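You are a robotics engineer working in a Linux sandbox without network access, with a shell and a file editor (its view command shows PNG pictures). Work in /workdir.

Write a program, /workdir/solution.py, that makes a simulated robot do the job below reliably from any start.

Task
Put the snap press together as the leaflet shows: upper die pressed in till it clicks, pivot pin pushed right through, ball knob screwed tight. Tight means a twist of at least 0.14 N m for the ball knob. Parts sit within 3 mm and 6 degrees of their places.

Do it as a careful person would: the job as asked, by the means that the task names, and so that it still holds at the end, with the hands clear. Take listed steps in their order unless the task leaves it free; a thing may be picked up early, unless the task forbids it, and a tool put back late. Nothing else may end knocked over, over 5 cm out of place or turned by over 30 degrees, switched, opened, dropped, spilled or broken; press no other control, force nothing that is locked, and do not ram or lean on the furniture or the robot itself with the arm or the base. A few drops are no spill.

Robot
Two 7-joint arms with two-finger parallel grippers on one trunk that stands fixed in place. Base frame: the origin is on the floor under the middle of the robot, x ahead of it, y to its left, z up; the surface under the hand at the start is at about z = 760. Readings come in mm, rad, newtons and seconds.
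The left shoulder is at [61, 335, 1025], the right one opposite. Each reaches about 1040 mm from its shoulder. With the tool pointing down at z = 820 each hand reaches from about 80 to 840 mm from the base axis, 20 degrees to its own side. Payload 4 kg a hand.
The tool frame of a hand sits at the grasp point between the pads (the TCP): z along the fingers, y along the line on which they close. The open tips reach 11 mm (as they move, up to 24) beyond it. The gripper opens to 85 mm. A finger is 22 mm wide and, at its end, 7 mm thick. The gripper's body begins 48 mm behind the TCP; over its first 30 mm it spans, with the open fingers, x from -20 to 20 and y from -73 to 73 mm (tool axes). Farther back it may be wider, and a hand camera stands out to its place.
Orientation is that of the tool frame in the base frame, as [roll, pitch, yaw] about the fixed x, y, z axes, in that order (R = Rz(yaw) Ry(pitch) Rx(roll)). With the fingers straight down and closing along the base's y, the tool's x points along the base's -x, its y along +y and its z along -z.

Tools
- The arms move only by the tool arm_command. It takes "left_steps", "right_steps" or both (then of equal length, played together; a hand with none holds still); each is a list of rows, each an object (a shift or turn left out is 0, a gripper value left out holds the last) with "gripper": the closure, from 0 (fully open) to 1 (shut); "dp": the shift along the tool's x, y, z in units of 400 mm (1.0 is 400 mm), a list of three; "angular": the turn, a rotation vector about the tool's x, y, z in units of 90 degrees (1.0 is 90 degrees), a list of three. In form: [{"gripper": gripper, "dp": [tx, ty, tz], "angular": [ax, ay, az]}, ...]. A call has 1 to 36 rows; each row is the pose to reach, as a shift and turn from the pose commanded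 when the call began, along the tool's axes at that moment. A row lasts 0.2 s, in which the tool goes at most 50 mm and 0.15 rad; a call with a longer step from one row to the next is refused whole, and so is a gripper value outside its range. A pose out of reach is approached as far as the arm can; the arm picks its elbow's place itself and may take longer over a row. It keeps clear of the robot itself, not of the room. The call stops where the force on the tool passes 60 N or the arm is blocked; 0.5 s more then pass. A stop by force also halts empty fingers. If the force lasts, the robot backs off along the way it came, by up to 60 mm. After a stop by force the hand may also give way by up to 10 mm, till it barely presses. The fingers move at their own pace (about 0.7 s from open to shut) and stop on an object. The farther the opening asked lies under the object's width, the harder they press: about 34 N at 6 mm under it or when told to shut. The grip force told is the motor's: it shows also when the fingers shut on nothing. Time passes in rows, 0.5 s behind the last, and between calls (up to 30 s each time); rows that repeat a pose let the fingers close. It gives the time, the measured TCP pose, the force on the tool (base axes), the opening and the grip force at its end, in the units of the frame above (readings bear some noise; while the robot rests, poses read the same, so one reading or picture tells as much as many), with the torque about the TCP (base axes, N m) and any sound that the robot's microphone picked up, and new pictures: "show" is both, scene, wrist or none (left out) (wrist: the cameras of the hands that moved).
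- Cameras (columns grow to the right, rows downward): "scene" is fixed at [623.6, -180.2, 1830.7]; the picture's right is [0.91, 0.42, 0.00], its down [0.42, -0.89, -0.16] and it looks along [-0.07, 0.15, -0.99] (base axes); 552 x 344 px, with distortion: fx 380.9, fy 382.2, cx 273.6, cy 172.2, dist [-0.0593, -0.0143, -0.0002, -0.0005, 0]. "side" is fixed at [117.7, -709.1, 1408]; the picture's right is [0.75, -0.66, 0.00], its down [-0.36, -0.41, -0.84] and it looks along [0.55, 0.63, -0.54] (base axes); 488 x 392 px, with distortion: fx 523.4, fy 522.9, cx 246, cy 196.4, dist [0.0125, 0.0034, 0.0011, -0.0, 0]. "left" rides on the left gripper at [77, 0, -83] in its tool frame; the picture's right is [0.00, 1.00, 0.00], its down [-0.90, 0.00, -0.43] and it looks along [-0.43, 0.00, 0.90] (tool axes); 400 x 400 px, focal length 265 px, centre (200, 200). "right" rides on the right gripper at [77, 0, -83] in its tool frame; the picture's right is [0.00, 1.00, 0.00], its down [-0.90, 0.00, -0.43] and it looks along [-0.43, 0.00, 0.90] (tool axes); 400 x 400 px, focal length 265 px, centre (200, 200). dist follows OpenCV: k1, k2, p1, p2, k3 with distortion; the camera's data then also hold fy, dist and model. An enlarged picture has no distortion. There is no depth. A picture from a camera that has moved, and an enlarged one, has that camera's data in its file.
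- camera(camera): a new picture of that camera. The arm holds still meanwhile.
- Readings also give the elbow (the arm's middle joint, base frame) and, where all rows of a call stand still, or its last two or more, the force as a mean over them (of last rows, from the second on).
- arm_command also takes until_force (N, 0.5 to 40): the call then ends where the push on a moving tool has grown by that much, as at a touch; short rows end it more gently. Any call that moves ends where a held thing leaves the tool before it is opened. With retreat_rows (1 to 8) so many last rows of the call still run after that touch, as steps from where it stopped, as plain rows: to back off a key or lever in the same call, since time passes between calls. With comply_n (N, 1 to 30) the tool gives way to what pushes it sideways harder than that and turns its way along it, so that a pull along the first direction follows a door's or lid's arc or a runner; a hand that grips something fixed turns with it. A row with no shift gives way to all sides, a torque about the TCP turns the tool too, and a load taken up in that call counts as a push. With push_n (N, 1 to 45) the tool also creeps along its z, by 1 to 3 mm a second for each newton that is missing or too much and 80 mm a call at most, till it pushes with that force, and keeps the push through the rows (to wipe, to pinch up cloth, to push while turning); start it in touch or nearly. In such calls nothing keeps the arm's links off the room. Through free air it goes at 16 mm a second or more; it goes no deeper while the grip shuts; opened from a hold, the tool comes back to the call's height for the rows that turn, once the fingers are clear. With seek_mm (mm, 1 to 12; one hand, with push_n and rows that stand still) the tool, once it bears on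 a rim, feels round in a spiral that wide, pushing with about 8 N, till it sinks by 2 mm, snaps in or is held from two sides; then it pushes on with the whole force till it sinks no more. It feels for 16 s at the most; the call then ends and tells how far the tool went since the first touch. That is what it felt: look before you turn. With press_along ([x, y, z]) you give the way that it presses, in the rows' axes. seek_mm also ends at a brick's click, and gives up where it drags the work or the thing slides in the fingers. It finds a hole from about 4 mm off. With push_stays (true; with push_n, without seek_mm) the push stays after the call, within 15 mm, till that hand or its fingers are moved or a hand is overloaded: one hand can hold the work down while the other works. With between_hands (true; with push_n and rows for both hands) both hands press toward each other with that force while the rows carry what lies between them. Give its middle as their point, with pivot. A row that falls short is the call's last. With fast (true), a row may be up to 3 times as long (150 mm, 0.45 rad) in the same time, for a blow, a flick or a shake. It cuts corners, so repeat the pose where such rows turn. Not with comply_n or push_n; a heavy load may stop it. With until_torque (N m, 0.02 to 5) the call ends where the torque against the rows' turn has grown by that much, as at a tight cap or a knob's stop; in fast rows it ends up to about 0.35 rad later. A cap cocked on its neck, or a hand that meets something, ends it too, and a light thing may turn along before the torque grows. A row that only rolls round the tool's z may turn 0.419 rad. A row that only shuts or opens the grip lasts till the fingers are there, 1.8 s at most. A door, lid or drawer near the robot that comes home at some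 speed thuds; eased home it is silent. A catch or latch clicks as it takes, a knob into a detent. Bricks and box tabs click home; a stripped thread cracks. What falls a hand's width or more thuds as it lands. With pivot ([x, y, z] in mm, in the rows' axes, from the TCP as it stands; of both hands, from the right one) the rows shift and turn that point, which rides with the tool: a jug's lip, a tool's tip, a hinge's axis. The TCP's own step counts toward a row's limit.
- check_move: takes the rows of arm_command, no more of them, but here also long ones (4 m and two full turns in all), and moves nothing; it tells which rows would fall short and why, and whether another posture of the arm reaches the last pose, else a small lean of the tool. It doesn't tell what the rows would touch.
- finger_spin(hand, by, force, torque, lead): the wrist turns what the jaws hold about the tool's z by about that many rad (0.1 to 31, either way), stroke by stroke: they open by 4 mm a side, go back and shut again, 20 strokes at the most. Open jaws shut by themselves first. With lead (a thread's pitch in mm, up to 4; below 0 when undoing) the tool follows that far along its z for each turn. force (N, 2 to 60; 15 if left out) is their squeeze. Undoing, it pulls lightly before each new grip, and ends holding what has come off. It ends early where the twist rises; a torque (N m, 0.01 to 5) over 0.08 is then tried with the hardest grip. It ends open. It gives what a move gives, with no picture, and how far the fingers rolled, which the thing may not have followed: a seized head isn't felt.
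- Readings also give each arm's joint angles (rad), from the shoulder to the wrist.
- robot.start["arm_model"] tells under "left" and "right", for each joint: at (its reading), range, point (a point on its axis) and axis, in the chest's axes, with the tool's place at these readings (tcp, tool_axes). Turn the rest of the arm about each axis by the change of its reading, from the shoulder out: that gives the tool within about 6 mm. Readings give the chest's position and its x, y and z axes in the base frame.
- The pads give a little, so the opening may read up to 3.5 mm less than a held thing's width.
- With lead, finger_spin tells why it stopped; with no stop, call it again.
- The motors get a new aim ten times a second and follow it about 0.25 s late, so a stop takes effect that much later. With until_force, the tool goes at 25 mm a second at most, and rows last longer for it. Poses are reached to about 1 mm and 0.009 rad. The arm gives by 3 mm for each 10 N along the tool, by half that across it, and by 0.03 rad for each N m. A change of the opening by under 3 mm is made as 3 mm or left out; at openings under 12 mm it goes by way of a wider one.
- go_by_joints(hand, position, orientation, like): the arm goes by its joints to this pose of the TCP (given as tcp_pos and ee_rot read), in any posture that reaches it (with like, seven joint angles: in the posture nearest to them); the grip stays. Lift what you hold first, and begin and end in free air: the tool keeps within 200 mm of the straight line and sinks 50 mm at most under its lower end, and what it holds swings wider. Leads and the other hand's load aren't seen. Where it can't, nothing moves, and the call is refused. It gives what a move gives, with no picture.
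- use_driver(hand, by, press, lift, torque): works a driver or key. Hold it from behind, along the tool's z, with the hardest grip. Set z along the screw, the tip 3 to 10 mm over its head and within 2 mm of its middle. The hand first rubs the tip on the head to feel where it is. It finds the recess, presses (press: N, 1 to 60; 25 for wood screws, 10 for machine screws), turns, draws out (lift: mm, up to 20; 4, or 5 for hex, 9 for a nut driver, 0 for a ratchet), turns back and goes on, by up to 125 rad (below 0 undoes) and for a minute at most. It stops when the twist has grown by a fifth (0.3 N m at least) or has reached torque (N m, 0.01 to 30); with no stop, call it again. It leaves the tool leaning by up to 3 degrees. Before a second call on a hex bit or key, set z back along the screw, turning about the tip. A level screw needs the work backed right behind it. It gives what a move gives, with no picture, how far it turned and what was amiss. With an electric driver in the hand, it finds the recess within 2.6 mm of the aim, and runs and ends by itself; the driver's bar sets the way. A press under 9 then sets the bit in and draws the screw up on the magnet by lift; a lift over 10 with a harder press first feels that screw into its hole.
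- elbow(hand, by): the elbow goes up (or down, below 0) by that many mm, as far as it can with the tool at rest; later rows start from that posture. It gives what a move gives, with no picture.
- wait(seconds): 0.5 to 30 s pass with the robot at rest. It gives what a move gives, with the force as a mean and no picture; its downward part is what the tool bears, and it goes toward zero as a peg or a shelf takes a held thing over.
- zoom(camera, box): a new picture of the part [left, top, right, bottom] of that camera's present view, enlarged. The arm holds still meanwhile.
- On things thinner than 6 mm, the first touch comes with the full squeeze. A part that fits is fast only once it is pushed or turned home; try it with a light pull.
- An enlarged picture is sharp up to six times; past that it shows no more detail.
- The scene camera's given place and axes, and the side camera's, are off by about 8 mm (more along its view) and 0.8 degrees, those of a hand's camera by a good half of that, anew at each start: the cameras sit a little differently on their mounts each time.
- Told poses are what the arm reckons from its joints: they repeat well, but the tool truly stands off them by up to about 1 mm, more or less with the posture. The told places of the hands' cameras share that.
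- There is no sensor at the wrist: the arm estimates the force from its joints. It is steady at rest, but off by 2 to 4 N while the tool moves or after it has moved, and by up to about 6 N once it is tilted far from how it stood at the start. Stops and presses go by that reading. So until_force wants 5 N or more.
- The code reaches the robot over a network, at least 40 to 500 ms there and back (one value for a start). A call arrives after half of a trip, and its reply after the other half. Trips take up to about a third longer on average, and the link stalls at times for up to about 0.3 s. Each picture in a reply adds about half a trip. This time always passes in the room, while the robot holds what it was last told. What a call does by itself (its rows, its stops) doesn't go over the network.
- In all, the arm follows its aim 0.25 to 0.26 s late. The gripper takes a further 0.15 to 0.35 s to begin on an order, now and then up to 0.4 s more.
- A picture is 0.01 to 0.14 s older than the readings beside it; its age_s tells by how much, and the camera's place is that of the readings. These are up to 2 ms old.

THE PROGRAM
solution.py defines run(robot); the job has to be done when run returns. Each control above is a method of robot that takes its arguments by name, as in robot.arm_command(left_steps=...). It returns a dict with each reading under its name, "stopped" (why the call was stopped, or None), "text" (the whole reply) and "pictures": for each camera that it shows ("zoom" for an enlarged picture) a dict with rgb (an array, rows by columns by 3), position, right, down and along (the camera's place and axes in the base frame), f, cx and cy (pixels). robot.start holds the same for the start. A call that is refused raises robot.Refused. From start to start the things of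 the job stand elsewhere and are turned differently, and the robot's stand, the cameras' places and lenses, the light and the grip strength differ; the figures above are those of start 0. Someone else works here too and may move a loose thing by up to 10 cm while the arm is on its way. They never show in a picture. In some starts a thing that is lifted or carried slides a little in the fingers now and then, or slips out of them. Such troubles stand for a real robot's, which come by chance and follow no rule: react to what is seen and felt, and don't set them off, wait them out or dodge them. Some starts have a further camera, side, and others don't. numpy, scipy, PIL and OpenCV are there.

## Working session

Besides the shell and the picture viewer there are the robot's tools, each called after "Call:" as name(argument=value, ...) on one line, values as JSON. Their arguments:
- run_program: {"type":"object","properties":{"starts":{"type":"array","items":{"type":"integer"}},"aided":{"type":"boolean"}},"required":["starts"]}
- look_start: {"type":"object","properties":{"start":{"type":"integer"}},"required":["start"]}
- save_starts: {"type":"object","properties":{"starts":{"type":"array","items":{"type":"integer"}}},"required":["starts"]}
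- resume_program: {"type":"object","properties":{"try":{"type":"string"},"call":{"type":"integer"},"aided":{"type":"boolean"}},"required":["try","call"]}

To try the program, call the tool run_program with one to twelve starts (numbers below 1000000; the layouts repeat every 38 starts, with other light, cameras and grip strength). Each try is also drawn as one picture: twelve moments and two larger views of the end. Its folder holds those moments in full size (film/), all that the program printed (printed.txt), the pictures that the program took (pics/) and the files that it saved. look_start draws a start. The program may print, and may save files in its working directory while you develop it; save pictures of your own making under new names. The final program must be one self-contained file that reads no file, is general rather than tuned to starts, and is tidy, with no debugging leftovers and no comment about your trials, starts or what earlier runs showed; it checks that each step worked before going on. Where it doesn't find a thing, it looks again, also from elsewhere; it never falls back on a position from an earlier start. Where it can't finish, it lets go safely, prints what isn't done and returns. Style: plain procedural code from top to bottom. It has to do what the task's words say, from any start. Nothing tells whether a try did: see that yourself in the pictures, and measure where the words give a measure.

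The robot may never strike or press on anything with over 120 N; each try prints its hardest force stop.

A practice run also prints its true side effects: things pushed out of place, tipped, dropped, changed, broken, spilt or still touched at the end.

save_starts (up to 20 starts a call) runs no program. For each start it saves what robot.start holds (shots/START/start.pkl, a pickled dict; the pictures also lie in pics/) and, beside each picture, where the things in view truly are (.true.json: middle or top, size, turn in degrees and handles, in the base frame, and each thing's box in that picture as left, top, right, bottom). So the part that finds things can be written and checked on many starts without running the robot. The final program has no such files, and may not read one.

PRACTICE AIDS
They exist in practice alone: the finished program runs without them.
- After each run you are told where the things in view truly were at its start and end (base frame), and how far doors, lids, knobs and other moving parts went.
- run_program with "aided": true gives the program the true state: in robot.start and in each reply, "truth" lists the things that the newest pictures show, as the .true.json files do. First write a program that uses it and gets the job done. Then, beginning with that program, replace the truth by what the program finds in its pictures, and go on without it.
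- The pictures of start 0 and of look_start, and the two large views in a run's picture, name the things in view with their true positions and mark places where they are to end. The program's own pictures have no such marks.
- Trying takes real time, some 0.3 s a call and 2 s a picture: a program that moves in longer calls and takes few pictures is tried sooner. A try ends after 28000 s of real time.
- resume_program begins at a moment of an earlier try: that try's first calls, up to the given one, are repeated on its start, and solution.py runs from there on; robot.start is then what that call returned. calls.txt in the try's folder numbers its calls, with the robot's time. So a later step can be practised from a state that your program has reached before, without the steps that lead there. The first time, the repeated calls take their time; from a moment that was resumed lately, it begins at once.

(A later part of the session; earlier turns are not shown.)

```bash
cd /workdir/runs; for n in 50 52 57 76 79; do echo "=== $n"; grep -B4 -A7 "PRINT.*slipped" 034_start$n/log.txt | grep -v "recover\|last_look" | cut -c1-175 | sed 's/; the commanded.*//' | head -42; done
```

```text
=== 50
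[481 847s]  grip left upper die 16.0 -> 7.6 [1.4 0.2 0. ]
[483 852s]  hand_over left [551. 192. 855.]
[485 858s]  STOPPED go_by_joints stopped (left hand): the held thing left the tool
[485 858s] PRINT upper die: the upper die slipped out of the fingers
[504 886s]  v17_m_ram moved [0.42 0.73 0.11] [ 0.2  0.3 -0. ] sup [0.92 0.99] [0.87 0.86] frame moved [0.9 0.6] 
[504 886s]  check ram -0.34 d[-0.68 -0.91 -0.34] tilt[0.3 0.3] yaw -0.2 truth [647.0, -13.0, 910.0] y-48.0 t180
[504 886s] ===== upper die
[513 897s]  v18_r_upperdie None truth [443.0, 40.0, 772.0] y-41.0 t180
[516 901s]  v19_r_upperdie None truth [443.0, 40.0, 772.0] y-41.0 t180
[522 911s]  v20_r_upperdie None truth [443.0, 40.0, 772.0] y-41.0 t180
--
[843 1467s]  grip right knob 44.0 -> 35.6 [ 0.4 -1.  -1.2]
[851 1478s]  STOPPED go_by_joints stopped (right hand): the held thing left the tool
[851 1478s]  TEXT heard: thud
[851 1478s] PRINT knob: the knob slipped out of the fingers
[875 1510s]  v33_m_pin moved [-0.59  0.13 -0.38] [ 0.1 -0.   0. ] sup [0.98 1.  ] [0.97 0.89] frame moved [-0.1  0.7] lever d[-0.77 -0.74 -0.43] tilt[-0.1 -0.2] yaw 0.1 [0.56 
[875 1510s]  check pin 0.17 d[ 0.82 -0.61  0.17] tilt[ 0.5 -0.9] yaw -0.1 truth [713.0, 43.0, 968.0] y41.0 t91
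[875 1510s] ===== knob
[877 1513s]  v34_r_knob None truth [508.0, -205.0, 777.0] y-76.0 t64
[880 1517s]  v35_r_knob None truth [508.0, -205.0, 777.0] y-76.0 t64
[886 1529s]  v36_r_knob None truth [508.0, -205.0, 777.0] y-76.0 t64
=== 52
[319 686s]  plan left head slope 75 cost 0.8 88
[329 699s]  grip left ram 41.6 -> 32.8 [-0.6 -0.7  0.9]
[330 700s]  STOPPED arm_command stopped in row 7 (left hand): the held thing left the tool
[330 700s] PRINT ram: the ram slipped out of the fingers
[349 732s]  v12_m_spring moved [-0.17 -0.7   0.07] [ 0.6 -0.4 -0.1] sup [0.67 1.  ] [0.88 0.94] frame moved [-0.4 -0.6] 
[349 732s]  check spring -0.35 d[ 1.19 -0.1  -0.35] tilt[-1.4 -1.6] yaw -0.3 truth [554.0, -134.0, 928.0] y22.0 t0
[349 732s] ===== ram
[358 751s]  v13_r_ram [650.8 207.4 812.4] z[ 0. -0.  1.] sup 0.84 truth [651.0, 207.0, 812.0] y-77.0 t180
[358 751s]  examine ram [651. 208. 806.] True
[358 752s]  plan left head slope 75 cost 0.9 87
[369 765s]  grip left ram 41.3 -> 32.8 [ 0.3 -0.6 -0.5]
[374 775s]  STOPPED go_by_joints stopped (left hand): the held thing left the tool
[374 775s] PRINT ram: the ram slipped out of the fingers
[393 807s]  v14_m_spring moved [-0.51 -0.33  0.02] [ 0.1 -0.2 -0.1] sup [0.68 0.98] [0.88 0.93] frame moved [-0.5 -0.3] 
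[393 807s]  check spring -0.33 d[ 1.34 -0.03 -0.33] tilt[-1.6 -1.7] yaw -0.5 truth [554.0, -134.0, 928.0] y22.0 t0
[393 807s] ===== ram
[404 829s]  v15_r_ram [521.9  38.2 771.9] z[-0.55 -0.83  0.12] sup 0.92 truth [521.0, 36.0, 773.0] y56.0 t96
[404 829s]  examine ram [574.  76. 806.] True
[404 830s]  plan left head slope 36 cost 1.7 29
=== 57
[100 284s]  grip right lower die 32.4 -> 23.9 [0.  1.7 0.2]
[105 295s]  STOPPED go_by_joints stopped (right hand): the held thing left the tool
[105 295s]  TEXT heard: thud
[105 295s] PRINT lower die: the lower die slipped out of the fingers
[115 310s] ===== lower die
[126 328s]  v04_r_lowerdie [607.7 180.9 771.5] z[ 0.94  0.34 -0.04] sup 0.94 truth [606.0, 181.0, 772.0] y-68.0 t91
[126 328s]  examine lower die [568. 206. 776.] True
[126 329s]  plan left shank slope 87 cost 8.9 6
[140 343s]  grip left lower die 17.7 -> 9.7 [3.2 1.2 0.9]
[142 347s]  hand_over left [611. -78. 886.]
[160 383s]  v05_m_lowerdie moved [ 1.93  0.04 -0.09] [ 0.  -2.8 -0.1] sup [1. 1.] [1. 0.] frame moved [-0.  -1.3] 
[168 392s]  grip right lower die 32.4 -> 23.7 [ 0.2 -0.2 -1.2]
[177 413s]  STOPPED go_by_joints stopped (right hand): the held thing left the tool
[177 413s] PRINT lower die: the lower die slipped out of the fingers
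[188 430s] ===== lower die
[194 442s]  v06_r_lowerdie [673.3  -8.9 771.8] z[ 0.99  0.17 -0.01] sup 0.81 truth [672.0, -10.0, 772.0] y-90.0 t91
[194 442s]  examine lower die [645. -11. 776.] True
[194 442s]  plan right shank slope 86 cost 9.4 8
[209 457s]  grip right lower die 17.7 -> 9.7 [ 2.  -0.4  0.9]
=== 76
[780 1890s]  plan left head slope 59 cost 2.5 8
[800 1915s]  grip left pin 26.9 -> 17.6 [0.  1.4 0.7]
[801 1917s]  STOPPED arm_command stopped in row 4 (left hand): the held thing left the tool
[801 1917s] PRINT pin: the pin slipped out of the fingers
[802 1918s]  STOPPED arm_command stopped in row 1 (left hand): the held thing left the tool
[825 1953s]  v25_m_lever moved [ 0.6  0.4 -0. ] [ 0.1  0.  -0. ] sup [0.96 0.97] [0.87 0.93] frame moved [0.1 0.5] 
[825 1953s]  check lever -0.33 d[ 0.25 -0.71 -0.33] tilt[-0.2  0. ] yaw 0.1 truth [654.0, -192.0, 974.0] y126.0 t0
[825 1953s] ===== pin
[831 1963s]  v26_r_pin [ 642.  -330.7  772.3] z[-0.68  0.73 -0.03] sup 0.70 truth [643.0, -328.0, 779.0] y-140.0 t116
[833 1969s]  v27_r_pin [ 642.  -328.8  779. ] z[-0.65  0.62 -0.44] sup 0.91 truth [643.0, -328.0, 779.0] y-140.0 t116
=== 79
[245 514s]  plan left head slope 74 cost 0.3 59
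[263 537s]  grip left ram 41.7 -> 32.1 [-0.5 -0.5  0.5]
[265 540s]  STOPPED arm_command stopped in row 1 (left hand): the held thing left the tool
[265 540s] PRINT ram: the ram slipped out of the fingers
[290 577s]  v10_m_spring moved [ 0.7  -0.55 -1.53] [-0.2  0.2  0. ] sup [1.   0.98] [0.82 0.89] frame moved [0.4 0.1] 
[290 577s]  check spring -1.95 d[ 0.32 -0.92 -1.95] tilt[0.3 0.1] yaw 0.3 truth [588.0, 48.0, 928.0] y-146.0 t0
[290 577s] ===== ram
[297 591s]  v11_r_ram [749.7 242.9 812.5] z[-0.  0.  1.] sup 0.87 truth [749.0, 243.0, 812.0] y-82.0 t180
[297 591s]  examine ram [751. 243. 806.] True
[297 592s]  plan left head slope 74 cost 0.1 59
--
[706 1271s]  hold_down left 10 False [-0.6 -0.3 -0.6] slope 89
[707 1273s]  grip right lever 20.1 -> 12.0 [ 1.7 -0.7 -0.9]
[709 1278s]  STOPPED arm_command stopped in row 5 (right hand): the held thing left the tool
[709 1278s] PRINT lever: the lever slipped out of the fingers
[736 1315s]  v26_m_upperdie moved [ 0.28  0.33 -0.01] [-0.1 -0.1  0.1] sup [0.94 1.  ] [0.94 1.  ] frame moved [0.4 0.2] 
[736 1315s]  check upper die -0.28 d[-0.16  0.34 -0.28] tilt[0.3 0.1] yaw 0.5 truth [589.0, 48.0, 860.0] y-166.0 t180
[736 1315s] ===== lever
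[745 1338s]  v27_r_lever [ 445.9 -215.7  784.9] z[-0.1   0.06  0.99] sup 0.92 truth [445.0, -215.0, 785.0] y62.0 t0
[745 1338s]  examine lever [ 446. -218.  777.] True
[745 1339s]  plan right -95 slope 68 cost 0.5 36
```

```bash
cd /workdir; ls; ls dev; wc -l dev/p*.py; cat dev/b.sh; ls runs | tail -15
```

```text
dev
mont.py
pics
runs
shots
solution.py
start0
D.pkl
an.py
b.sh
base0.py
c1.py
dbg.py
dims.py
e1.py
e2.py
e3.py
e4.py
ed.py
feas.py
kin0.py
log.txt
m1.py
m2.py
m3.py
meas.py
mj.py
mk.sh
off.py
old25
old26
old29
p1_shapes.py
p2_arm.py
p3a_take.py
p3b_see.py
p3c_find.py
p4_plan.py
p5_job.py
rect.py
t1.py
t2.py
t3.py
t4.py
t46.py
t5.py
x0.py
x0_old.py
x1.py
x2.py
x3.py
x4.py
x5.py
x6.py
x7.py
x8.py
x9.py
xm.py
  211 dev/p1_shapes.py
  416 dev/p2_arm.py
  135 dev/p3a_take.py
  435 dev/p3b_see.py
  224 dev/p3c_find.py
  203 dev/p4_plan.py
  410 dev/p5_job.py
 2034 total
#!/bin/bash
# b.sh            : development build;  b.sh RUN CALL : build that resumes from runs/RUN/state_CALL.pkl;  b.sh final
cd /workdir/dev; F="p1_shapes.py p2_arm.py p3a_take.py p3b_see.py p3c_find.py p4_plan.py p5_job.py"
if [ "$1" = final ]; then cat $F > ../solution.py; exit; fi
cat $F dbg.py > ../solution.py
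if [ -n "$1" ]; then echo "STATE = '$(base64 -w0 ../runs/$1/state_$2.pkl)'; CALL = $2" >> ../solution.py; fi
if [ -n "$3" ]; then cat $3 >> ../solution.py; fi
python3 -m pyflakes ../solution.py 2>/dev/null; python3 -c "exec(open('../solution.py').read())"
029_start39
030_start47
031_start47
032_start47
033_start47
034_start50
034_start51
034_start52
034_start53
034_start54
034_start55
034_start56
034_start57
034_start76
034_start79
```

```bash
cd /workdir/dev; cat p1_shapes.py p2_arm.py
```

```text
"""Put the snap press together as its leaflet shows.

Poses are 4 x 4 matrices, lengths are in mm. Every thing is a few convex solids; the same
solids serve to find it in the pictures and to keep the arms clear of it.
"""
import itertools

import cv2
import numpy as np
from scipy.sparse.csgraph import dijkstra
from scipy.spatial import ConvexHull
from scipy.spatial.distance import cdist
from scipy.spatial.transform import Rotation

TABLE = 760.0
HANDS = ("left", "right")
OTHER = {"left": "right", "right": "left"}
SIDE = {"left": 1, "right": -1}

link = {}      # the robot and its newest readings
arms = {}      # hand -> its kinematic model
eyes = {}      # camera -> correction of its told pose
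things = {}    # name -> pose of each thing that stands on the table
fitted = {}    # name -> pose, in the frame's axes, of each part that is in the press
held = {}      # hand -> (name, pose in the tool's axes, width between the pads)
chance = np.random.default_rng(0)


class Setback(Exception):
    """A step went amiss and has to be taken up again."""


# ---------------------------------------------------------------- poses

inv = np.linalg.inv
norm = np.linalg.norm


def shift(x=0.0, y=0.0, z=0.0):
    pose = np.eye(4)
    pose[:3, 3] = x, y, z
    return pose


def spin(vector):
    pose = np.eye(4)
    pose[:3, :3] = Rotation.from_rotvec(vector).as_matrix()
    return pose


def turn(axis, degrees):
    return spin(np.eye(3)["xyz".index(axis)] * np.radians(degrees))


def unit(vector):
    return vector / norm(vector, axis=-1, keepdims=True)


def placed(pose, points):
    """The points, carried by a pose or by each of a stack of poses."""
    return np.asarray(points, float) @ pose[..., :3, :3].swapaxes(-1, -2) + pose[..., None, :3, 3]


def rotation_of(pose):
    return Rotation.from_matrix(pose[..., :3, :3]).as_rotvec()


def heading(pose):
    return np.degrees(np.arctan2(pose[1, 0], pose[0, 0]))


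def degrees_between(a, b):
    return np.degrees(np.arccos(np.clip(np.sum(a * b, -1), -1, 1)))


def raised(pose, height):
    return shift(z=height) @ pose


LEVEL, FLAT, DOWN = np.eye(4), turn("y", 90), turn("y", 180)


# ---------------------------------------------------------------- shapes

DIAGONALS = unit(np.array([d for d in itertools.product((-1.0, 0, 1), repeat=3) if any(d)]))
UP = (0, 0, 1)


def circle(radius, z, count=36):
    angle = np.arange(count) * 2 * np.pi / count
    return np.c_[radius * np.cos(angle), radius * np.sin(angle), np.full(count, float(z))]


def lathe(*profile, count=36):
    return np.vstack([circle(radius, z, count) for radius, z in profile])


def grid(xs, ys, zs):
    return np.array(list(itertools.product(*map(np.atleast_1d, (xs, ys, zs)))), float)


def oblong(x0, x1, y0, y1, z):
    return np.array([(x0, y0, z), (x1, y0, z), (x1, y1, z), (x0, y1, z)], float)


def slab(core, radius, z0, z1, fillet):
    """A polygon grown by radius and drawn out along z, with rounded rims."""
    profile = [(radius - fillet * (1 - np.cos(a)), z) for a in np.radians([0, 30, 60, 90])
               for z in (z0 + fillet * (1 - np.sin(a)), z1 - fillet * (1 - np.sin(a)))]
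    core = np.c_[np.array(core, float)[:, :2], np.zeros(len(core))]
    return (core[:, None] + lathe(*profile, count=24)).reshape(-1, 3)


def on_edge(points):
    """A shape drawn in x and y, stood up into x and z."""
    return points[:, [0, 2, 1]]


def solid(points):
    hull = ConvexHull(points)
    points = points[hull.vertices]
    normals = unit(np.unique(np.r_[hull.equations[:, :3], DIAGONALS].round(2), axis=0))
    low, high = points.min(0), points.max(0)
    return {"points": points, "normals": normals, "reach": (points @ normals.T).max(0), "low": low, "high": high,
            "middle": np.r_[(low + high) / 2, 1], "radius": norm(points - (low + high) / 2, axis=1).max()}


def shape(solids, lines=()):
    """Convex solids, and closed lines (with the way that they face) that show on them."""
    solids = [solid(points) for points in solids]
    return {"solids": solids, "lines": lines, "corners": np.vstack([grid(*zip(piece["low"], piece["high"])) for piece in solids])}


# The frame's origin is on the table under the ram; x points to the column, -y to the pin's head.
ANVIL, GUIDE_TOP, FORK_FLOOR, FORK_TOP, CHEEK = 39.5, 151.8, 197.0, 223.0, 16.0
PIVOT = np.array([85.3, 0, 208.2])
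STUD = -184.8
COLUMN_CORES = ([(19, 116.8), (75, 109), (75, 155.9), (19, 148.8)],
                [(59.3, 160), (65.6, 194), (108.3, 194), (111.6, 123), (69, 94), (55, 113)],
                [(68.5, 110), (71.5, 19), (123.7, 19), (111, 127)], [(56, 19), (75, 43), (90, 19)])
CHEEK_CORE = oblong(68.7, 107.4, 200.6, 219.4, 0)
LEVER_SIDE = np.array([(19, 11, 0), (19, -10.5, 0), (-105, -10.5, 0), (-178, 0, 0), (-178, 11, 0)], float)
BALL = [(17.8 * np.cos(a), 19 + 17.8 * np.sin(a)) for a in np.radians(np.linspace(-30, 88, 11))]

SHAPES = {
    "frame": shape(
        [slab(oblong(-52.5, 112.8, -27.6, 27.6, 0), 22.3, 1.6, 19.2, 3.4),
         lathe((21.8, 19.2), (17.9, ANVIL)),
         slab(oblong(-12.6, 12.6, -12.6, 12.6, 0), 8.3, 112.2, GUIDE_TOP, 1.5),
         lathe((20.75, GUIDE_TOP), (20.75, 155), (20.25, 155.5)),
         *[on_edge(slab(core, 3, -15.8, 15.8, 3)) for core in COLUMN_CORES],
         on_edge(slab(CHEEK_CORE, 3.6, 7, CHEEK, 0.5)),
         on_edge(slab(CHEEK_CORE, 3.6, -CHEEK, -7, 0.5))],
        [(circle(4.7, ANVIL), UP), (circle(17.6, ANVIL), UP), (circle(17.9, 155.5), UP),
         (oblong(-8.4, 8.4, -8.4, 8.4, GUIDE_TOP), UP),
         (on_edge(circle(4.4, CHEEK)) + PIVOT, (0, 1, 0)), (on_edge(circle(4.4, -CHEEK)) + PIVOT, (0, -1, 0))]),
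    "lower die": shape([lathe((11.5, 14.3), (11.9, 14.7), (11.9, 30.6), (11.5, 31)), lathe((4, 0), (4.7, 0.8), (4.7, 14.3))],
                       [(circle(11.5, 31), UP)]),
    "spring": shape([lathe((14.3, 0), (15.6, 1.3), (15.6, 30.7), (14.3, 32))]),
    "ram": shape([lathe((15, 80), (16.5, 81.5), (16.5, 90.2), (13.7, 93)),
                  np.r_[grid((-7.9, 7.9), (-7.9, 7.9), (2.5, 80)), oblong(-6, 6, -6, 6, 0)]],
                 [(circle(14.6, 93), UP)] + [(grid(7.9 * x, 7.9 * y, (2.5, 80)), (0.4 * x, 0.4 * y, 0)) for x in (-1, 1) for y in (-1, 1)]),
    "upper die": shape([lathe((10.3, 0), (11, 0.7), (11, 14.8), (10.5, 15.3)), lathe((4, 15.3), (4, 23), (2.8, 24.5))],
                       [(circle(10.6, 15.3), UP)]),
    "lever": shape(
        [on_edge(np.r_[LEVER_SIDE + (0, 0, 5.8), LEVER_SIDE - (0, 0, 5.8)]),
         lathe((7.2, 0.5), (8.6, 2), (8.6, 10), (7.6, 11)) + (STUD, 0, 0),
         lathe((3.85, 11), (3.85, 22), (3.1, 23)) + (STUD, 0, 0)],
        [(oblong(-105, -14, -5.6, 5.6, 11), UP), (oblong(-14, 18.5, -5.6, 5.6, 11), UP),
         (grid((-178, -105), -5.6, 11), UP), (grid((-178, -105), 5.6, 11), UP),
         (on_edge(circle(4.2, 5.8)), (0, 1, 0)), (on_edge(circle(4.2, -5.8)), (0, -1, 0))]),
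    "pin": shape([lathe((8.3, 0), (8.95, 0.7), (8.95, 10.9), (7.85, 12)), lathe((2.7, -38), (3.85, -35.3), (3.85, 0))]),
    "knob": shape([lathe((10.5, 0), *BALL)], [(circle(10.5, 0), (0, 0, -1))]),
    "rack": shape([slab(oblong(-64, 64, -22, 22, 0), 6, 0, 26, 0.5)], [(oblong(-69.5, 69.5, -27.5, 27.5, 26), UP)]),
    "rest": shape([grid((-75, 75), (-35, 35), (0, 8))] + [grid((x - 5.75, x + 5.75), (y - 3.75, y + 3.75), (8, 16)) for x in (-55, 55) for y in (-11, 11)],
                  [(oblong(-75, 75, -35, 35, 8), UP)]),
    "cradle": shape([grid((-20, 20), (-20, 20), (0, 19))]),
    "leaflet": shape([np.r_[grid((-210, 210), -96, (0, 4)), grid((-210, 210), (54, 58), 265)], grid((-210, 210), (-90, 96), (0, 4))]),
}

SEATS = {
    "lower die": shift(z=25),
    "spring": shift(z=GUIDE_TOP),
    "ram": shift(z=FORK_FLOOR - 93),
    "upper die": shift(z=FORK_FLOOR - 93 - 15.3),
    "lever": shift(*PIVOT),
    "pin": shift(*PIVOT) @ shift(y=-CHEEK) @ turn("x", 90),
    "knob": shift(*PIVOT) @ shift(STUD, 0, 11),
}


def corners(name, pose):
    return placed(pose, SHAPES[name]["corners"])


def middle_of(name, pose):
    points = corners(name, LEVEL)
    return placed(pose, [(points.min(0) + points.max(0)) / 2])[0]


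def lowest(name, pose):
    return min(placed(pose, piece["points"])[:, 2].min() for piece in SHAPES[name]["solids"])


def scene(without=()):
    """All that stands on the table, as name -> pose."""
    poses = dict(things)
    poses.update({name: things["frame"] @ pose for name, pose in fitted.items()})
    return {name: pose for name, pose in poses.items() if name not in without}


# ---------------------------------------------------------------- the robot's body

CAMERA = shift(77, 0, -83) @ turn("y", -25.45) @ turn("z", 90)
SWIVELS = np.radians([-40, -20, 0, 15, 30, 45, 60, 72, 84])


def tip(width):
    """How far the fingertips reach beyond the TCP at this opening."""
    return np.sqrt(57 ** 2 - (width / 2 - 5.5) ** 2) - 33


def hand_balls(width):
    """The gripper as balls (x, y, z, radius) in the tool's axes."""
    y, z = width / 2, tip(width)
    knuckle, elbow = np.array([0, y + 23, z - 50]), np.array([0, 56 + width / 11, -66 - width / 4])
    finger = [(grid((-7.5, -2.5, 2.5, 7.5), y + 3.5, z - np.arange(3.5, 36, 5)), 3.5),
              (grid(0, y + 6.7, z - np.arange(11, 40, 6)), 7),
              (grid((-7, 7), y + np.array([7, 15, 23]), z - 46), 7.5),
              (np.linspace(knuckle, elbow, 4)[1:], 14)]
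    finger += [(np.linspace((x, y + 7, z - 62), (x, 14, -76), 3), 8) for x in (-11.5, 11.5)]
    body = [(grid(0, (-22, 0, 22), (-69, -88)), 22), (circle(27, -112, 8), 14),
            (grid(0, 0, np.arange(-130, -260, -30)), 42), (grid(-42, (-5, 5), (-95, -112)), 17),
            (grid(82, (-4, 4), -99), 23), (grid(55, 0, -115), 12), (grid(60, (-30, 0, 30), -150), 25)]
    parts = finger + [(points * (1, -1, 1), radius) for points, radius in finger] + body
    return np.vstack([np.c_[points, np.full(len(points), radius)] for points, radius in parts])


def part_balls(name, pose):
    """A part as small balls along the edges of its solids' boxes."""
    balls = []
    for piece in SHAPES[name]["solids"]:
        low, high = piece["low"], piece["high"]
        radius = min(high - low) / 2
        axes = [np.linspace(a + radius, b - radius, 1 + int((b - a - 1.5 * radius) // radius)) for a, b in zip(low, high)]
        centres = placed(pose, grid(*axes))
        balls.append(np.c_[centres, np.full(len(centres), radius * 1.2)])
    return np.vstack(balls)


def load_arm(model, chest):
    arm = {"at": np.array(model["at"]), "range": np.array(model["range"]), "axis": unit(np.array(model["axis"])),
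           "point": np.array(model["point"]) + chest, "tool": shift(*(np.array(model["tcp"]) + chest))}
    arm["tool"][:3, :3] = Rotation.from_matrix(np.array(model["tool_axes"]).T).as_matrix()
    tool, points, axes = (value[0] for value in forward(arm, np.zeros(7)))
    arm.update(shoulder=points[1], lengths=np.diff(np.r_[points[[1, 3, 5], 2], tool[2, 3]]),
               signs=axes.sum(1).round(), upright=tool[:3, :3])
    return arm


def forward(arm, angles):
    """Tool poses, and points and axes of the joints, for a stack of postures."""
    angles = np.atleast_2d(angles)
    pose = np.tile(np.eye(4), (len(angles), 1, 1))
    points, axes = [], []
    for point, axis, change in zip(arm["point"], arm["axis"], (angles - arm["at"]).T):
        points.append(pose[:, :3, :3] @ point + pose[:, :3, 3])
        axes.append(pose[:, :3, :3] @ axis)
        pose[:, :3, :3] = pose[:, :3, :3] @ Rotation.from_rotvec(change[:, None] * axis).as_matrix()
        pose[:, :3, 3] = points[-1] - pose[:, :3, :3] @ point
    return pose @ arm["tool"], np.stack(points, 1), np.stack(axes, 1)


def exact_postures(hand, poses, angles):
    """The postures next to the given ones that put the tool at the poses."""
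    arm = arms[hand]
    for _ in range(12):
        tools, points, axes = forward(arm, angles)
        errors = np.c_[(poses[..., :3, 3] - tools[:, :3, 3]) / 300, rotation_of(poses @ inv(tools))]
        rates = np.concatenate([np.cross(axes, tools[:, None, :3, 3] - points) / 300, axes], 2)
        steps = (rates @ np.linalg.solve(rates.swapaxes(1, 2) @ rates + 1e-3 * np.eye(6), errors[..., None]))[..., 0]
        angles = np.clip(angles + steps / np.maximum(1, 2 * abs(steps).max(1, keepdims=True)), *(arm["range"] + (0.04, -0.04)).T)
    return angles


def ball_joint(rotation):
    """Both ways to make a rotation from turns about z, y and z."""
    first = np.arctan2(rotation[..., 1, 2], rotation[..., 0, 2])
    second = np.arccos(np.clip(rotation[..., 2, 2], -1, 1))
    third = np.arctan2(rotation[..., 2, 1], -rotation[..., 2, 0])
    other = [first - np.copysign(np.pi, first), -second, third - np.copysign(np.pi, third)]
    return np.stack([first, second, third], -1), np.stack(other, -1)


def all_postures(hand, poses):
    """For each pose: angles [..., swivel, branch, 7], elbows, wrist, and whether it is in reach."""
    arm = arms[hand]
    upper, fore, last = arm["lengths"]
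    wrist = (poses[..., :3, 3] - last * poses[..., :3, 2])[..., None, :]
    span = norm(wrist - arm["shoulder"], axis=-1, keepdims=True)
    along = (wrist - arm["shoulder"]) / span
    sideways = unit(np.cross(UP, along))
    out = np.cos(SWIVELS)[:, None] * np.cross(along, sideways) + SIDE[hand] * np.sin(SWIVELS)[:, None] * sideways
    cosine = np.clip((upper ** 2 + span ** 2 - fore ** 2) / (2 * upper * span), -0.9999, 0.9999)
    u = cosine * along + np.sqrt(1 - cosine ** 2) * out
    elbow = arm["shoulder"] + upper * u
    v = unit(wrist - elbow)
    hinge = np.cross(out, along)
    shoulders = ball_joint(np.stack([np.cross(hinge, u), hinge, u], -1))
    wrists = ball_joint(np.stack([np.cross(hinge, v), hinge, v], -2) @ (poses[..., None, :3, :3] @ arm["upright"].T))
    bend = np.radians(degrees_between(u, v))[..., None]
    angles = np.stack([np.concatenate([s, bend, w], -1) for s in shoulders for w in wrists], -2)
    return angles * arm["signs"], elbow, wrist, span[..., 0, 0] < upper + fore - 6


def arm_balls(hand, elbow, wrist):
    """Upper arm and forearm as balls, with some room to spare."""
    shoulder = arms[hand]["shoulder"]
    centres = [shoulder + (elbow - shoulder) * t for t in (0.4, 0.55, 0.7, 0.85)]
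    centres += [elbow + (wrist - elbow) * t for t in (0, 0.2, 0.4, 0.6, 0.8, 1)]
    return np.stack(centres, -2), np.array([62.0] * 5 + [56.0] * 5)


def tool_balls(hand):
    """The gripper as it is now, with what it holds."""
    balls = hand_balls(opening(hand))
    return np.r_[balls, part_balls(*held[hand][:2])] if hand in held else balls


def body_balls(hand, angles, balls):
    tools, points, _ = forward(arms[hand], angles)
    centres, radii = arm_balls(hand, points[:, 3], points[:, 5])
    return np.concatenate([centres, placed(tools, balls[:, :3])], 1), np.r_[radii, balls[:, 3]]


def room_gap(centres, radii, obstacles, far=40.0):
    """The least gap between each set of balls and the table or the obstacles."""
    points = centres.reshape(-1, 3)
    radii = np.broadcast_to(radii, centres.shape[:-1]).ravel()
    gaps = np.minimum(points[:, 2] - TABLE - radii, far)
    for name, pose in obstacles.items():
        box = corners(name, pose)
        near = np.flatnonzero(points[:, 2] - radii - far < box[:, 2].max())
        near = near[np.maximum(box.min(0) - points[near], points[near] - box.max(0)).max(1) < radii[near] + far]
        local = placed(inv(pose), points[near])
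        for piece in SHAPES[name]["solids"] if len(near) else ():
            close = np.maximum(piece["low"] - local, local - piece["high"]).max(1) - radii[near] < gaps[near]
            index = near[close]
            depth = (local[close] @ piece["normals"].T - piece["reach"]).max(1)
            gaps[index] = np.minimum(gaps[index], depth - radii[index])
    return gaps.reshape(centres.shape[:-1]).min(-1)


def ball_gap(centres, radii, others, far=40.0):
    """The least gap between each set of balls and some other balls (x, y, z, radius)."""
    points = centres.reshape(-1, 3)
    radii = np.broadcast_to(radii, centres.shape[:-1]).ravel()
    gaps = np.full(len(points), far)
    for group in (others[others[:, 3] < 12], others[others[:, 3] >= 12]):
        if len(group):
            low, high = (group[:, :3] - group[:, 3:]).min(0), (group[:, :3] + group[:, 3:]).max(0)
            near = np.flatnonzero(np.maximum(low - points, points - high).max(1) < radii + far)
            gaps[near] = np.minimum(gaps[near], (cdist(points[near], group[:, :3]) - group[:, 3]).min(1) - radii[near])
    return gaps.reshape(centres.shape[:-1]).min(-1)


def robot_balls(hand, other_angles=None):
    """What this hand's arm must keep clear of: the trunk's post, both arms' feet and the other arm."""
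    feet = [np.c_[grid(*arms[side]["shoulder"][:2], np.arange(780, 1050, 60)), np.full(5, 58)] for side in HANDS]
    post = np.c_[grid(0, 0, np.arange(780, 1700, 50)), np.full(19, 55)]
    other = OTHER[hand]
    centres, radii = body_balls(other, posture(other) if other_angles is None else other_angles, tool_balls(other))
    return np.vstack(feet + [post, np.c_[centres[0], radii]])


def wrist_share(poses, elbow, wrist):
    """The largest share of an upright load's moment that a motor of the wrist has to bear."""
    tool_z, forearm = poses[..., None, :3, 2], unit(wrist - elbow)
    axes = np.stack([forearm, unit(np.cross(forearm, tool_z))])
    return abs((axes * np.cross(tool_z, UP)).sum(-1)).max(0)


def best_postures(hand, paths, obstacles, others, heavy=False):
    """For each path of tool poses, its easiest first posture and that one's strain (inf if there is none)."""
    angles, elbow, wrist, in_reach = all_postures(hand, paths)
    low, high = arms[hand]["range"].T
    margin = np.minimum(angles - low, high - angles).min(-1)
    centres, radii = arm_balls(hand, elbow, wrist)
    gap = np.minimum(room_gap(centres, radii, obstacles), ball_gap(centres, radii, others))[..., None]
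    strain = (np.maximum(0, 0.5 - margin) * 4 + np.maximum(0, 0.6 - abs(angles[..., 5])) * 4
              + np.maximum(0, 0.75 - angles[..., 3]) * 4 + np.maximum(0, 30 - gap) / 30
              + 0.3 * abs(SWIVELS - 0.3)[:, None] + 0.3 * (angles[..., 1] < 0))
    strain += heavy * 100 * np.maximum(0, wrist_share(paths, elbow, wrist) - 0.5)[..., None]
    strain[(margin < 0.12) | (gap < 0) | ~in_reach[..., None, None]] = np.inf
    jumps = abs(np.diff(angles, axis=1)).max(-1).max(1, initial=0)
    strain = np.where(jumps < 1.2, strain.max(1) + 0.5 * jumps, np.inf).reshape(len(paths), -1)
    first = angles[:, 0].reshape(len(paths), -1, 7)
    pick = (strain + 0.06 * abs(first - posture(hand)).sum(-1)).argmin(1)
    rows = np.arange(len(paths))
    return first[rows, pick], strain[rows, pick]


# ---------------------------------------------------------------- readings and moves

def call(control, **arguments):
    """Use a control of the robot; note its readings and sounds, and whether a hand has lost its part."""
    reply = getattr(link["robot"], control)(**arguments)
    link.update({key: value for key, value in reply.items() if key.startswith(HANDS)})
    link["heard"] += "".join(line for line in reply["text"].splitlines() if line.startswith("heard"))
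    for hand, (name, carried, width) in list(held.items()):
        if opening(hand) < max(width - 5, 3):
            del held[hand]
            things[name] = shift(*middle_of(name, tool(hand) @ carried)[:2]) @ laid(name, LEVEL)
            raise Setback(f"the {name} slipped out of the fingers")
    return reply


def tool(hand):
    pose = shift(*link[hand + "_tcp_pos"])
    pose[:3, :3] = Rotation.from_euler("xyz", link[hand + "_ee_rot"]).as_matrix()
    return pose


def posture(hand):
    return np.array(link[hand + "_joint angles"])


def opening(hand):
    return link[hand + "_opening"]


def force(hand):
    return np.array(link[hand + "_ft_force"])


def torque(hand):
    return np.array(link[hand + "_wrist_torque"])


def row(change):
    return {"dp": list(change[:3, 3] / 400), "angular": list(rotation_of(change) * 2 / np.pi)}


def jaws(width):
    return {"gripper": float(np.clip(1 - width / 85, 0, 1))}


def follow(hand, changes, **options):
    """Move the tool through poses given in its own axes, one in each row."""
    return call("arm_command", **{hand + "_steps": [row(change) for change in changes]}, **options)


def glide(hand, goal, step, **options):
    """Move the tool straight to the goal, by about step mm a row."""
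    change = inv(tool(hand)) @ goal
    way, angle = change[:3, 3], rotation_of(change)
    count = int(np.clip(np.ceil(max(norm(way) / step, norm(angle) / min(0.09, step / 100))), 1, 36))
    return follow(hand, [shift(*way * t) @ spin(angle * t) for t in np.arange(1, count + 1) / count], **options)


def short_of(hand, goal):
    return norm(tool(hand)[:3, 3] - goal[:3, 3])


def settle(hand, goal, within=2.0):
    """Move straight to the goal through free air, and correct till the tool is there."""
    for _ in range(5):
        if glide(hand, goal, 10)["stopped"]:
            raise Setback(f"the {hand} arm was stopped on its way")
        if short_of(hand, goal) < within and norm(rotation_of(inv(goal) @ tool(hand))) < within / 50:
            return
    if short_of(hand, goal) > within + 3:
        raise Setback(f"the {hand} arm fell short")


def ease(hand, goal, step, limit=8):
    """Move straight to the goal till something resists; gives how far short of it the tool is."""
    for _ in range(4):
        before = short_of(hand, goal)
        if not glide(hand, goal, step, until_force=limit)["stopped"] or not 1.5 < short_of(hand, goal) < before - 3:
            break
    return short_of(hand, goal)


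def set_jaws(hand, width):
    call("arm_command", **{hand + "_steps": [jaws(width)] * 2})
    return opening(hand)


def fall_risk(hand, angles, goal):
    """How badly the held part would fare if it fell from these postures: from high up, askew, or near the table's edge."""
    name, carried, _ = held[hand]
    poses = forward(arms[hand], np.vstack([angles, goal]))[0] @ carried
    height = placed(poses, corners(name, LEVEL))[..., 2].min(1) - TABLE
    borders = ConvexHull(link["places"]).equations
    outside = np.maximum(0, (poses[:, :2, 3] @ borders[:, :2].T + borders[:, 2]).max(1))
    return (height / 40 + outside / 25 + degrees_between(poses[:, 2, :3], poses[-1, 2, :3]) / 50)[:-1]


def low_postures(hand, start, goal, count=70):
    """Postures between start and goal that have the held part just over the table, as upright as it is at the goal."""
    carried, balls = held[hand][1], tool_balls(hand)
    shares = chance.uniform(-0.15, 1.15, (count, 1)).clip(0, 1)
    angles = start + shares * (goal - start)
    first, last = forward(arms[hand], [start, goal])[0] @ carried
    parts = forward(arms[hand], angles)[0] @ carried
    ups = parts[:, :3, :3] @ last[2, :3]
    righting = unit(np.cross(ups, UP) + 1e-9) * np.radians(degrees_between(ups, np.array(UP)))[:, None]
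    parts[:, :3, :3] = Rotation.from_rotvec(righting).as_matrix() @ parts[:, :3, :3]
    parts[:, :3, 3] = first[:3, 3] + shares * (last - first)[:3, 3] + chance.normal(0, 55, (count, 3))
    tools = parts @ inv(carried)
    tools[:, 2, 3] += TABLE + 28 + chance.exponential(25, count) - (placed(tools, balls[:, :3])[..., 2] - balls[:, 3]).min(1)
    return exact_postures(hand, tools, angles)


def find_way(hand, start, goal, obstacles):
    """Postures from start to goal between which the arm can swing freely, or None. A part is carried low."""
    balls, others = tool_balls(hand), robot_balls(hand)

    def gaps(angles):
        centres, radii = body_balls(hand, angles, balls)
        return np.minimum(room_gap(centres, radii, obstacles), ball_gap(centres, radii, others))

    ends = np.array([start, goal])
    end_gaps = gaps(ends)

    def free(angles):
        away = abs(angles[:, None] - ends).max(-1)
        return gaps(angles) >= np.minimum(24, (end_gaps - 2 + 40 * away).min(1))

    retreats = [raised(pose, up) @ shift(z=-back) for pose in forward(arms[hand], ends)[0]
                for up, back in ((25, 0), (70, 0), (0, 70), (160, 30), (280, 0))]
    nodes = np.vstack([exact_postures(hand, np.array(retreats), np.repeat(ends, 5, 0)),
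                       start + chance.random((70, 1)) * (goal - start) + chance.normal(0, 0.45, (70, 7)),
                       low_postures(hand, start, goal) if hand in held else ends[:0]])
    nodes = np.clip(nodes, *(arms[hand]["range"] + (0.1, -0.1)).T)
    nodes = np.r_[ends, nodes[free(nodes)]]
    weights = (1.5, 1.5, 1, 1, 0.6, 0.6, 0.3)
    lengths = cdist(nodes * weights, nodes * weights) + 0.1
    if hand in held:
        risks = fall_risk(hand, ((nodes + nodes[:, None]) / 2).reshape(-1, 7), goal).reshape(lengths.shape)
        lengths *= 1 + np.maximum(0, (4 * risks + risks.diagonal() + risks.diagonal()[:, None]) / 6)
    cleared = set()
    for _ in range(1500):
        before = dijkstra(lengths, indices=1, return_predecessors=True)[1]
        if before[0] < 0:
            break
        way = [0]
        while way[-1] != 1:
            way.append(before[way[-1]])
        for a, b in zip(way, way[1:]):
            if (a, b) not in cleared:
                line = np.linspace(nodes[a], nodes[b], 3 + int(norm((nodes[a] - nodes[b]) * weights) / 0.04))
                if not (free(line[2::5]).all() and free(line).all()):
                    lengths[a, b] = lengths[b, a] = 0
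                    break
                cleared.add((a, b))
        else:
            return nodes[way]
    return None


def short_swings(hand, start, goal):
    """Ends of swings so short that the tool's way in each is nearly straight, and slow if it holds a part."""
    middle = (start + goal) / 2
    a, b, c = forward(arms[hand], [start, middle, goal])[0][:, :3, 3]
    if norm(b - (a + c) / 2) < 18 and abs(goal - start).max() < 1.6 and (hand not in held or norm(c - a) < 70):
        return [goal]
    return short_swings(hand, start, middle) + short_swings(hand, middle, goal)


def travel(hand, pose, angles):
    """Bring the tool to a pose in free air, in the given posture, round all that is in the way."""
    goal = exact_postures(hand, pose, angles)[0]
    for _ in range(4):
        way = find_way(hand, posture(hand), goal, scene())
        if way is None:
            continue
        stops = [stop for a, b in zip(way, way[1:]) for stop in short_swings(hand, a, b)]
        poses = list(forward(arms[hand], stops)[0][:-1]) + [pose]
        try:
            for stop, there in zip(stops, poses):
                reply = call("go_by_joints", hand=hand, position=list(there[:3, 3]), like=list(stop),
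                             orientation=list(Rotation.from_matrix(there[:3, :3]).as_euler("xyz")))
                if reply["stopped"]:
                    break
            else:
                return True
        except link["robot"].Refused:
            continue
    return False


def rate_paths(hand, paths, bodies, obstacles, least, others, heavy=False):
    """Cost (inf if it can't be done) and first posture for each path of tool poses; bodies has the tool's balls at each pose."""
    cost, angles = np.full(len(paths), np.inf), np.zeros((len(paths), 7))
    good = np.flatnonzero(all_postures(hand, paths)[3].all(1))
    gap = np.full(len(paths), np.inf)
    for k, balls in enumerate(bodies):
        centres = placed(paths[good, k], balls[:, :3])
        gap[good] = np.minimum(gap[good], room_gap(centres, balls[:, 3], obstacles, least + 6))
        gap[good] = np.minimum(gap[good], ball_gap(centres, balls[:, 3], others, least + 6))
        good = good[gap[good] > least]
    if len(good):
        angles[good], strain = best_postures(hand, paths[good], obstacles, others, heavy)
        cost[good] = strain + np.maximum(0, least + 5 - gap[good]) / 3
    return cost, angles


def go_to_best(hand, poses, extra):
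    """Travel to the easiest of these poses and open the jaws, if empty, out of the camera's way; gives whether it got to one."""
    balls = tool_balls(hand) if hand in held else hand_balls(85)
    cost, angles = rate_paths(hand, poses[:, None], [balls], scene(), 18, robot_balls(hand))
    cost = cost + extra + 0.1 * abs(angles - posture(hand)).sum(1)
    there = any(travel(hand, poses[best], angles[best]) for best in np.argsort(cost)[:3] if np.isfinite(cost[best]))
    if there and hand not in held and opening(hand) < 80:
        set_jaws(hand, 85)
    return there


def wake(robot):
    link.update(robot.start, robot=robot, heard="")
    for hand in HANDS:
        arms[hand] = load_arm(robot.start["arm_model"][hand], np.array(robot.start["chest position"]))
    eyes.update({camera: np.eye(4) for camera in robot.start["pictures"]})
```

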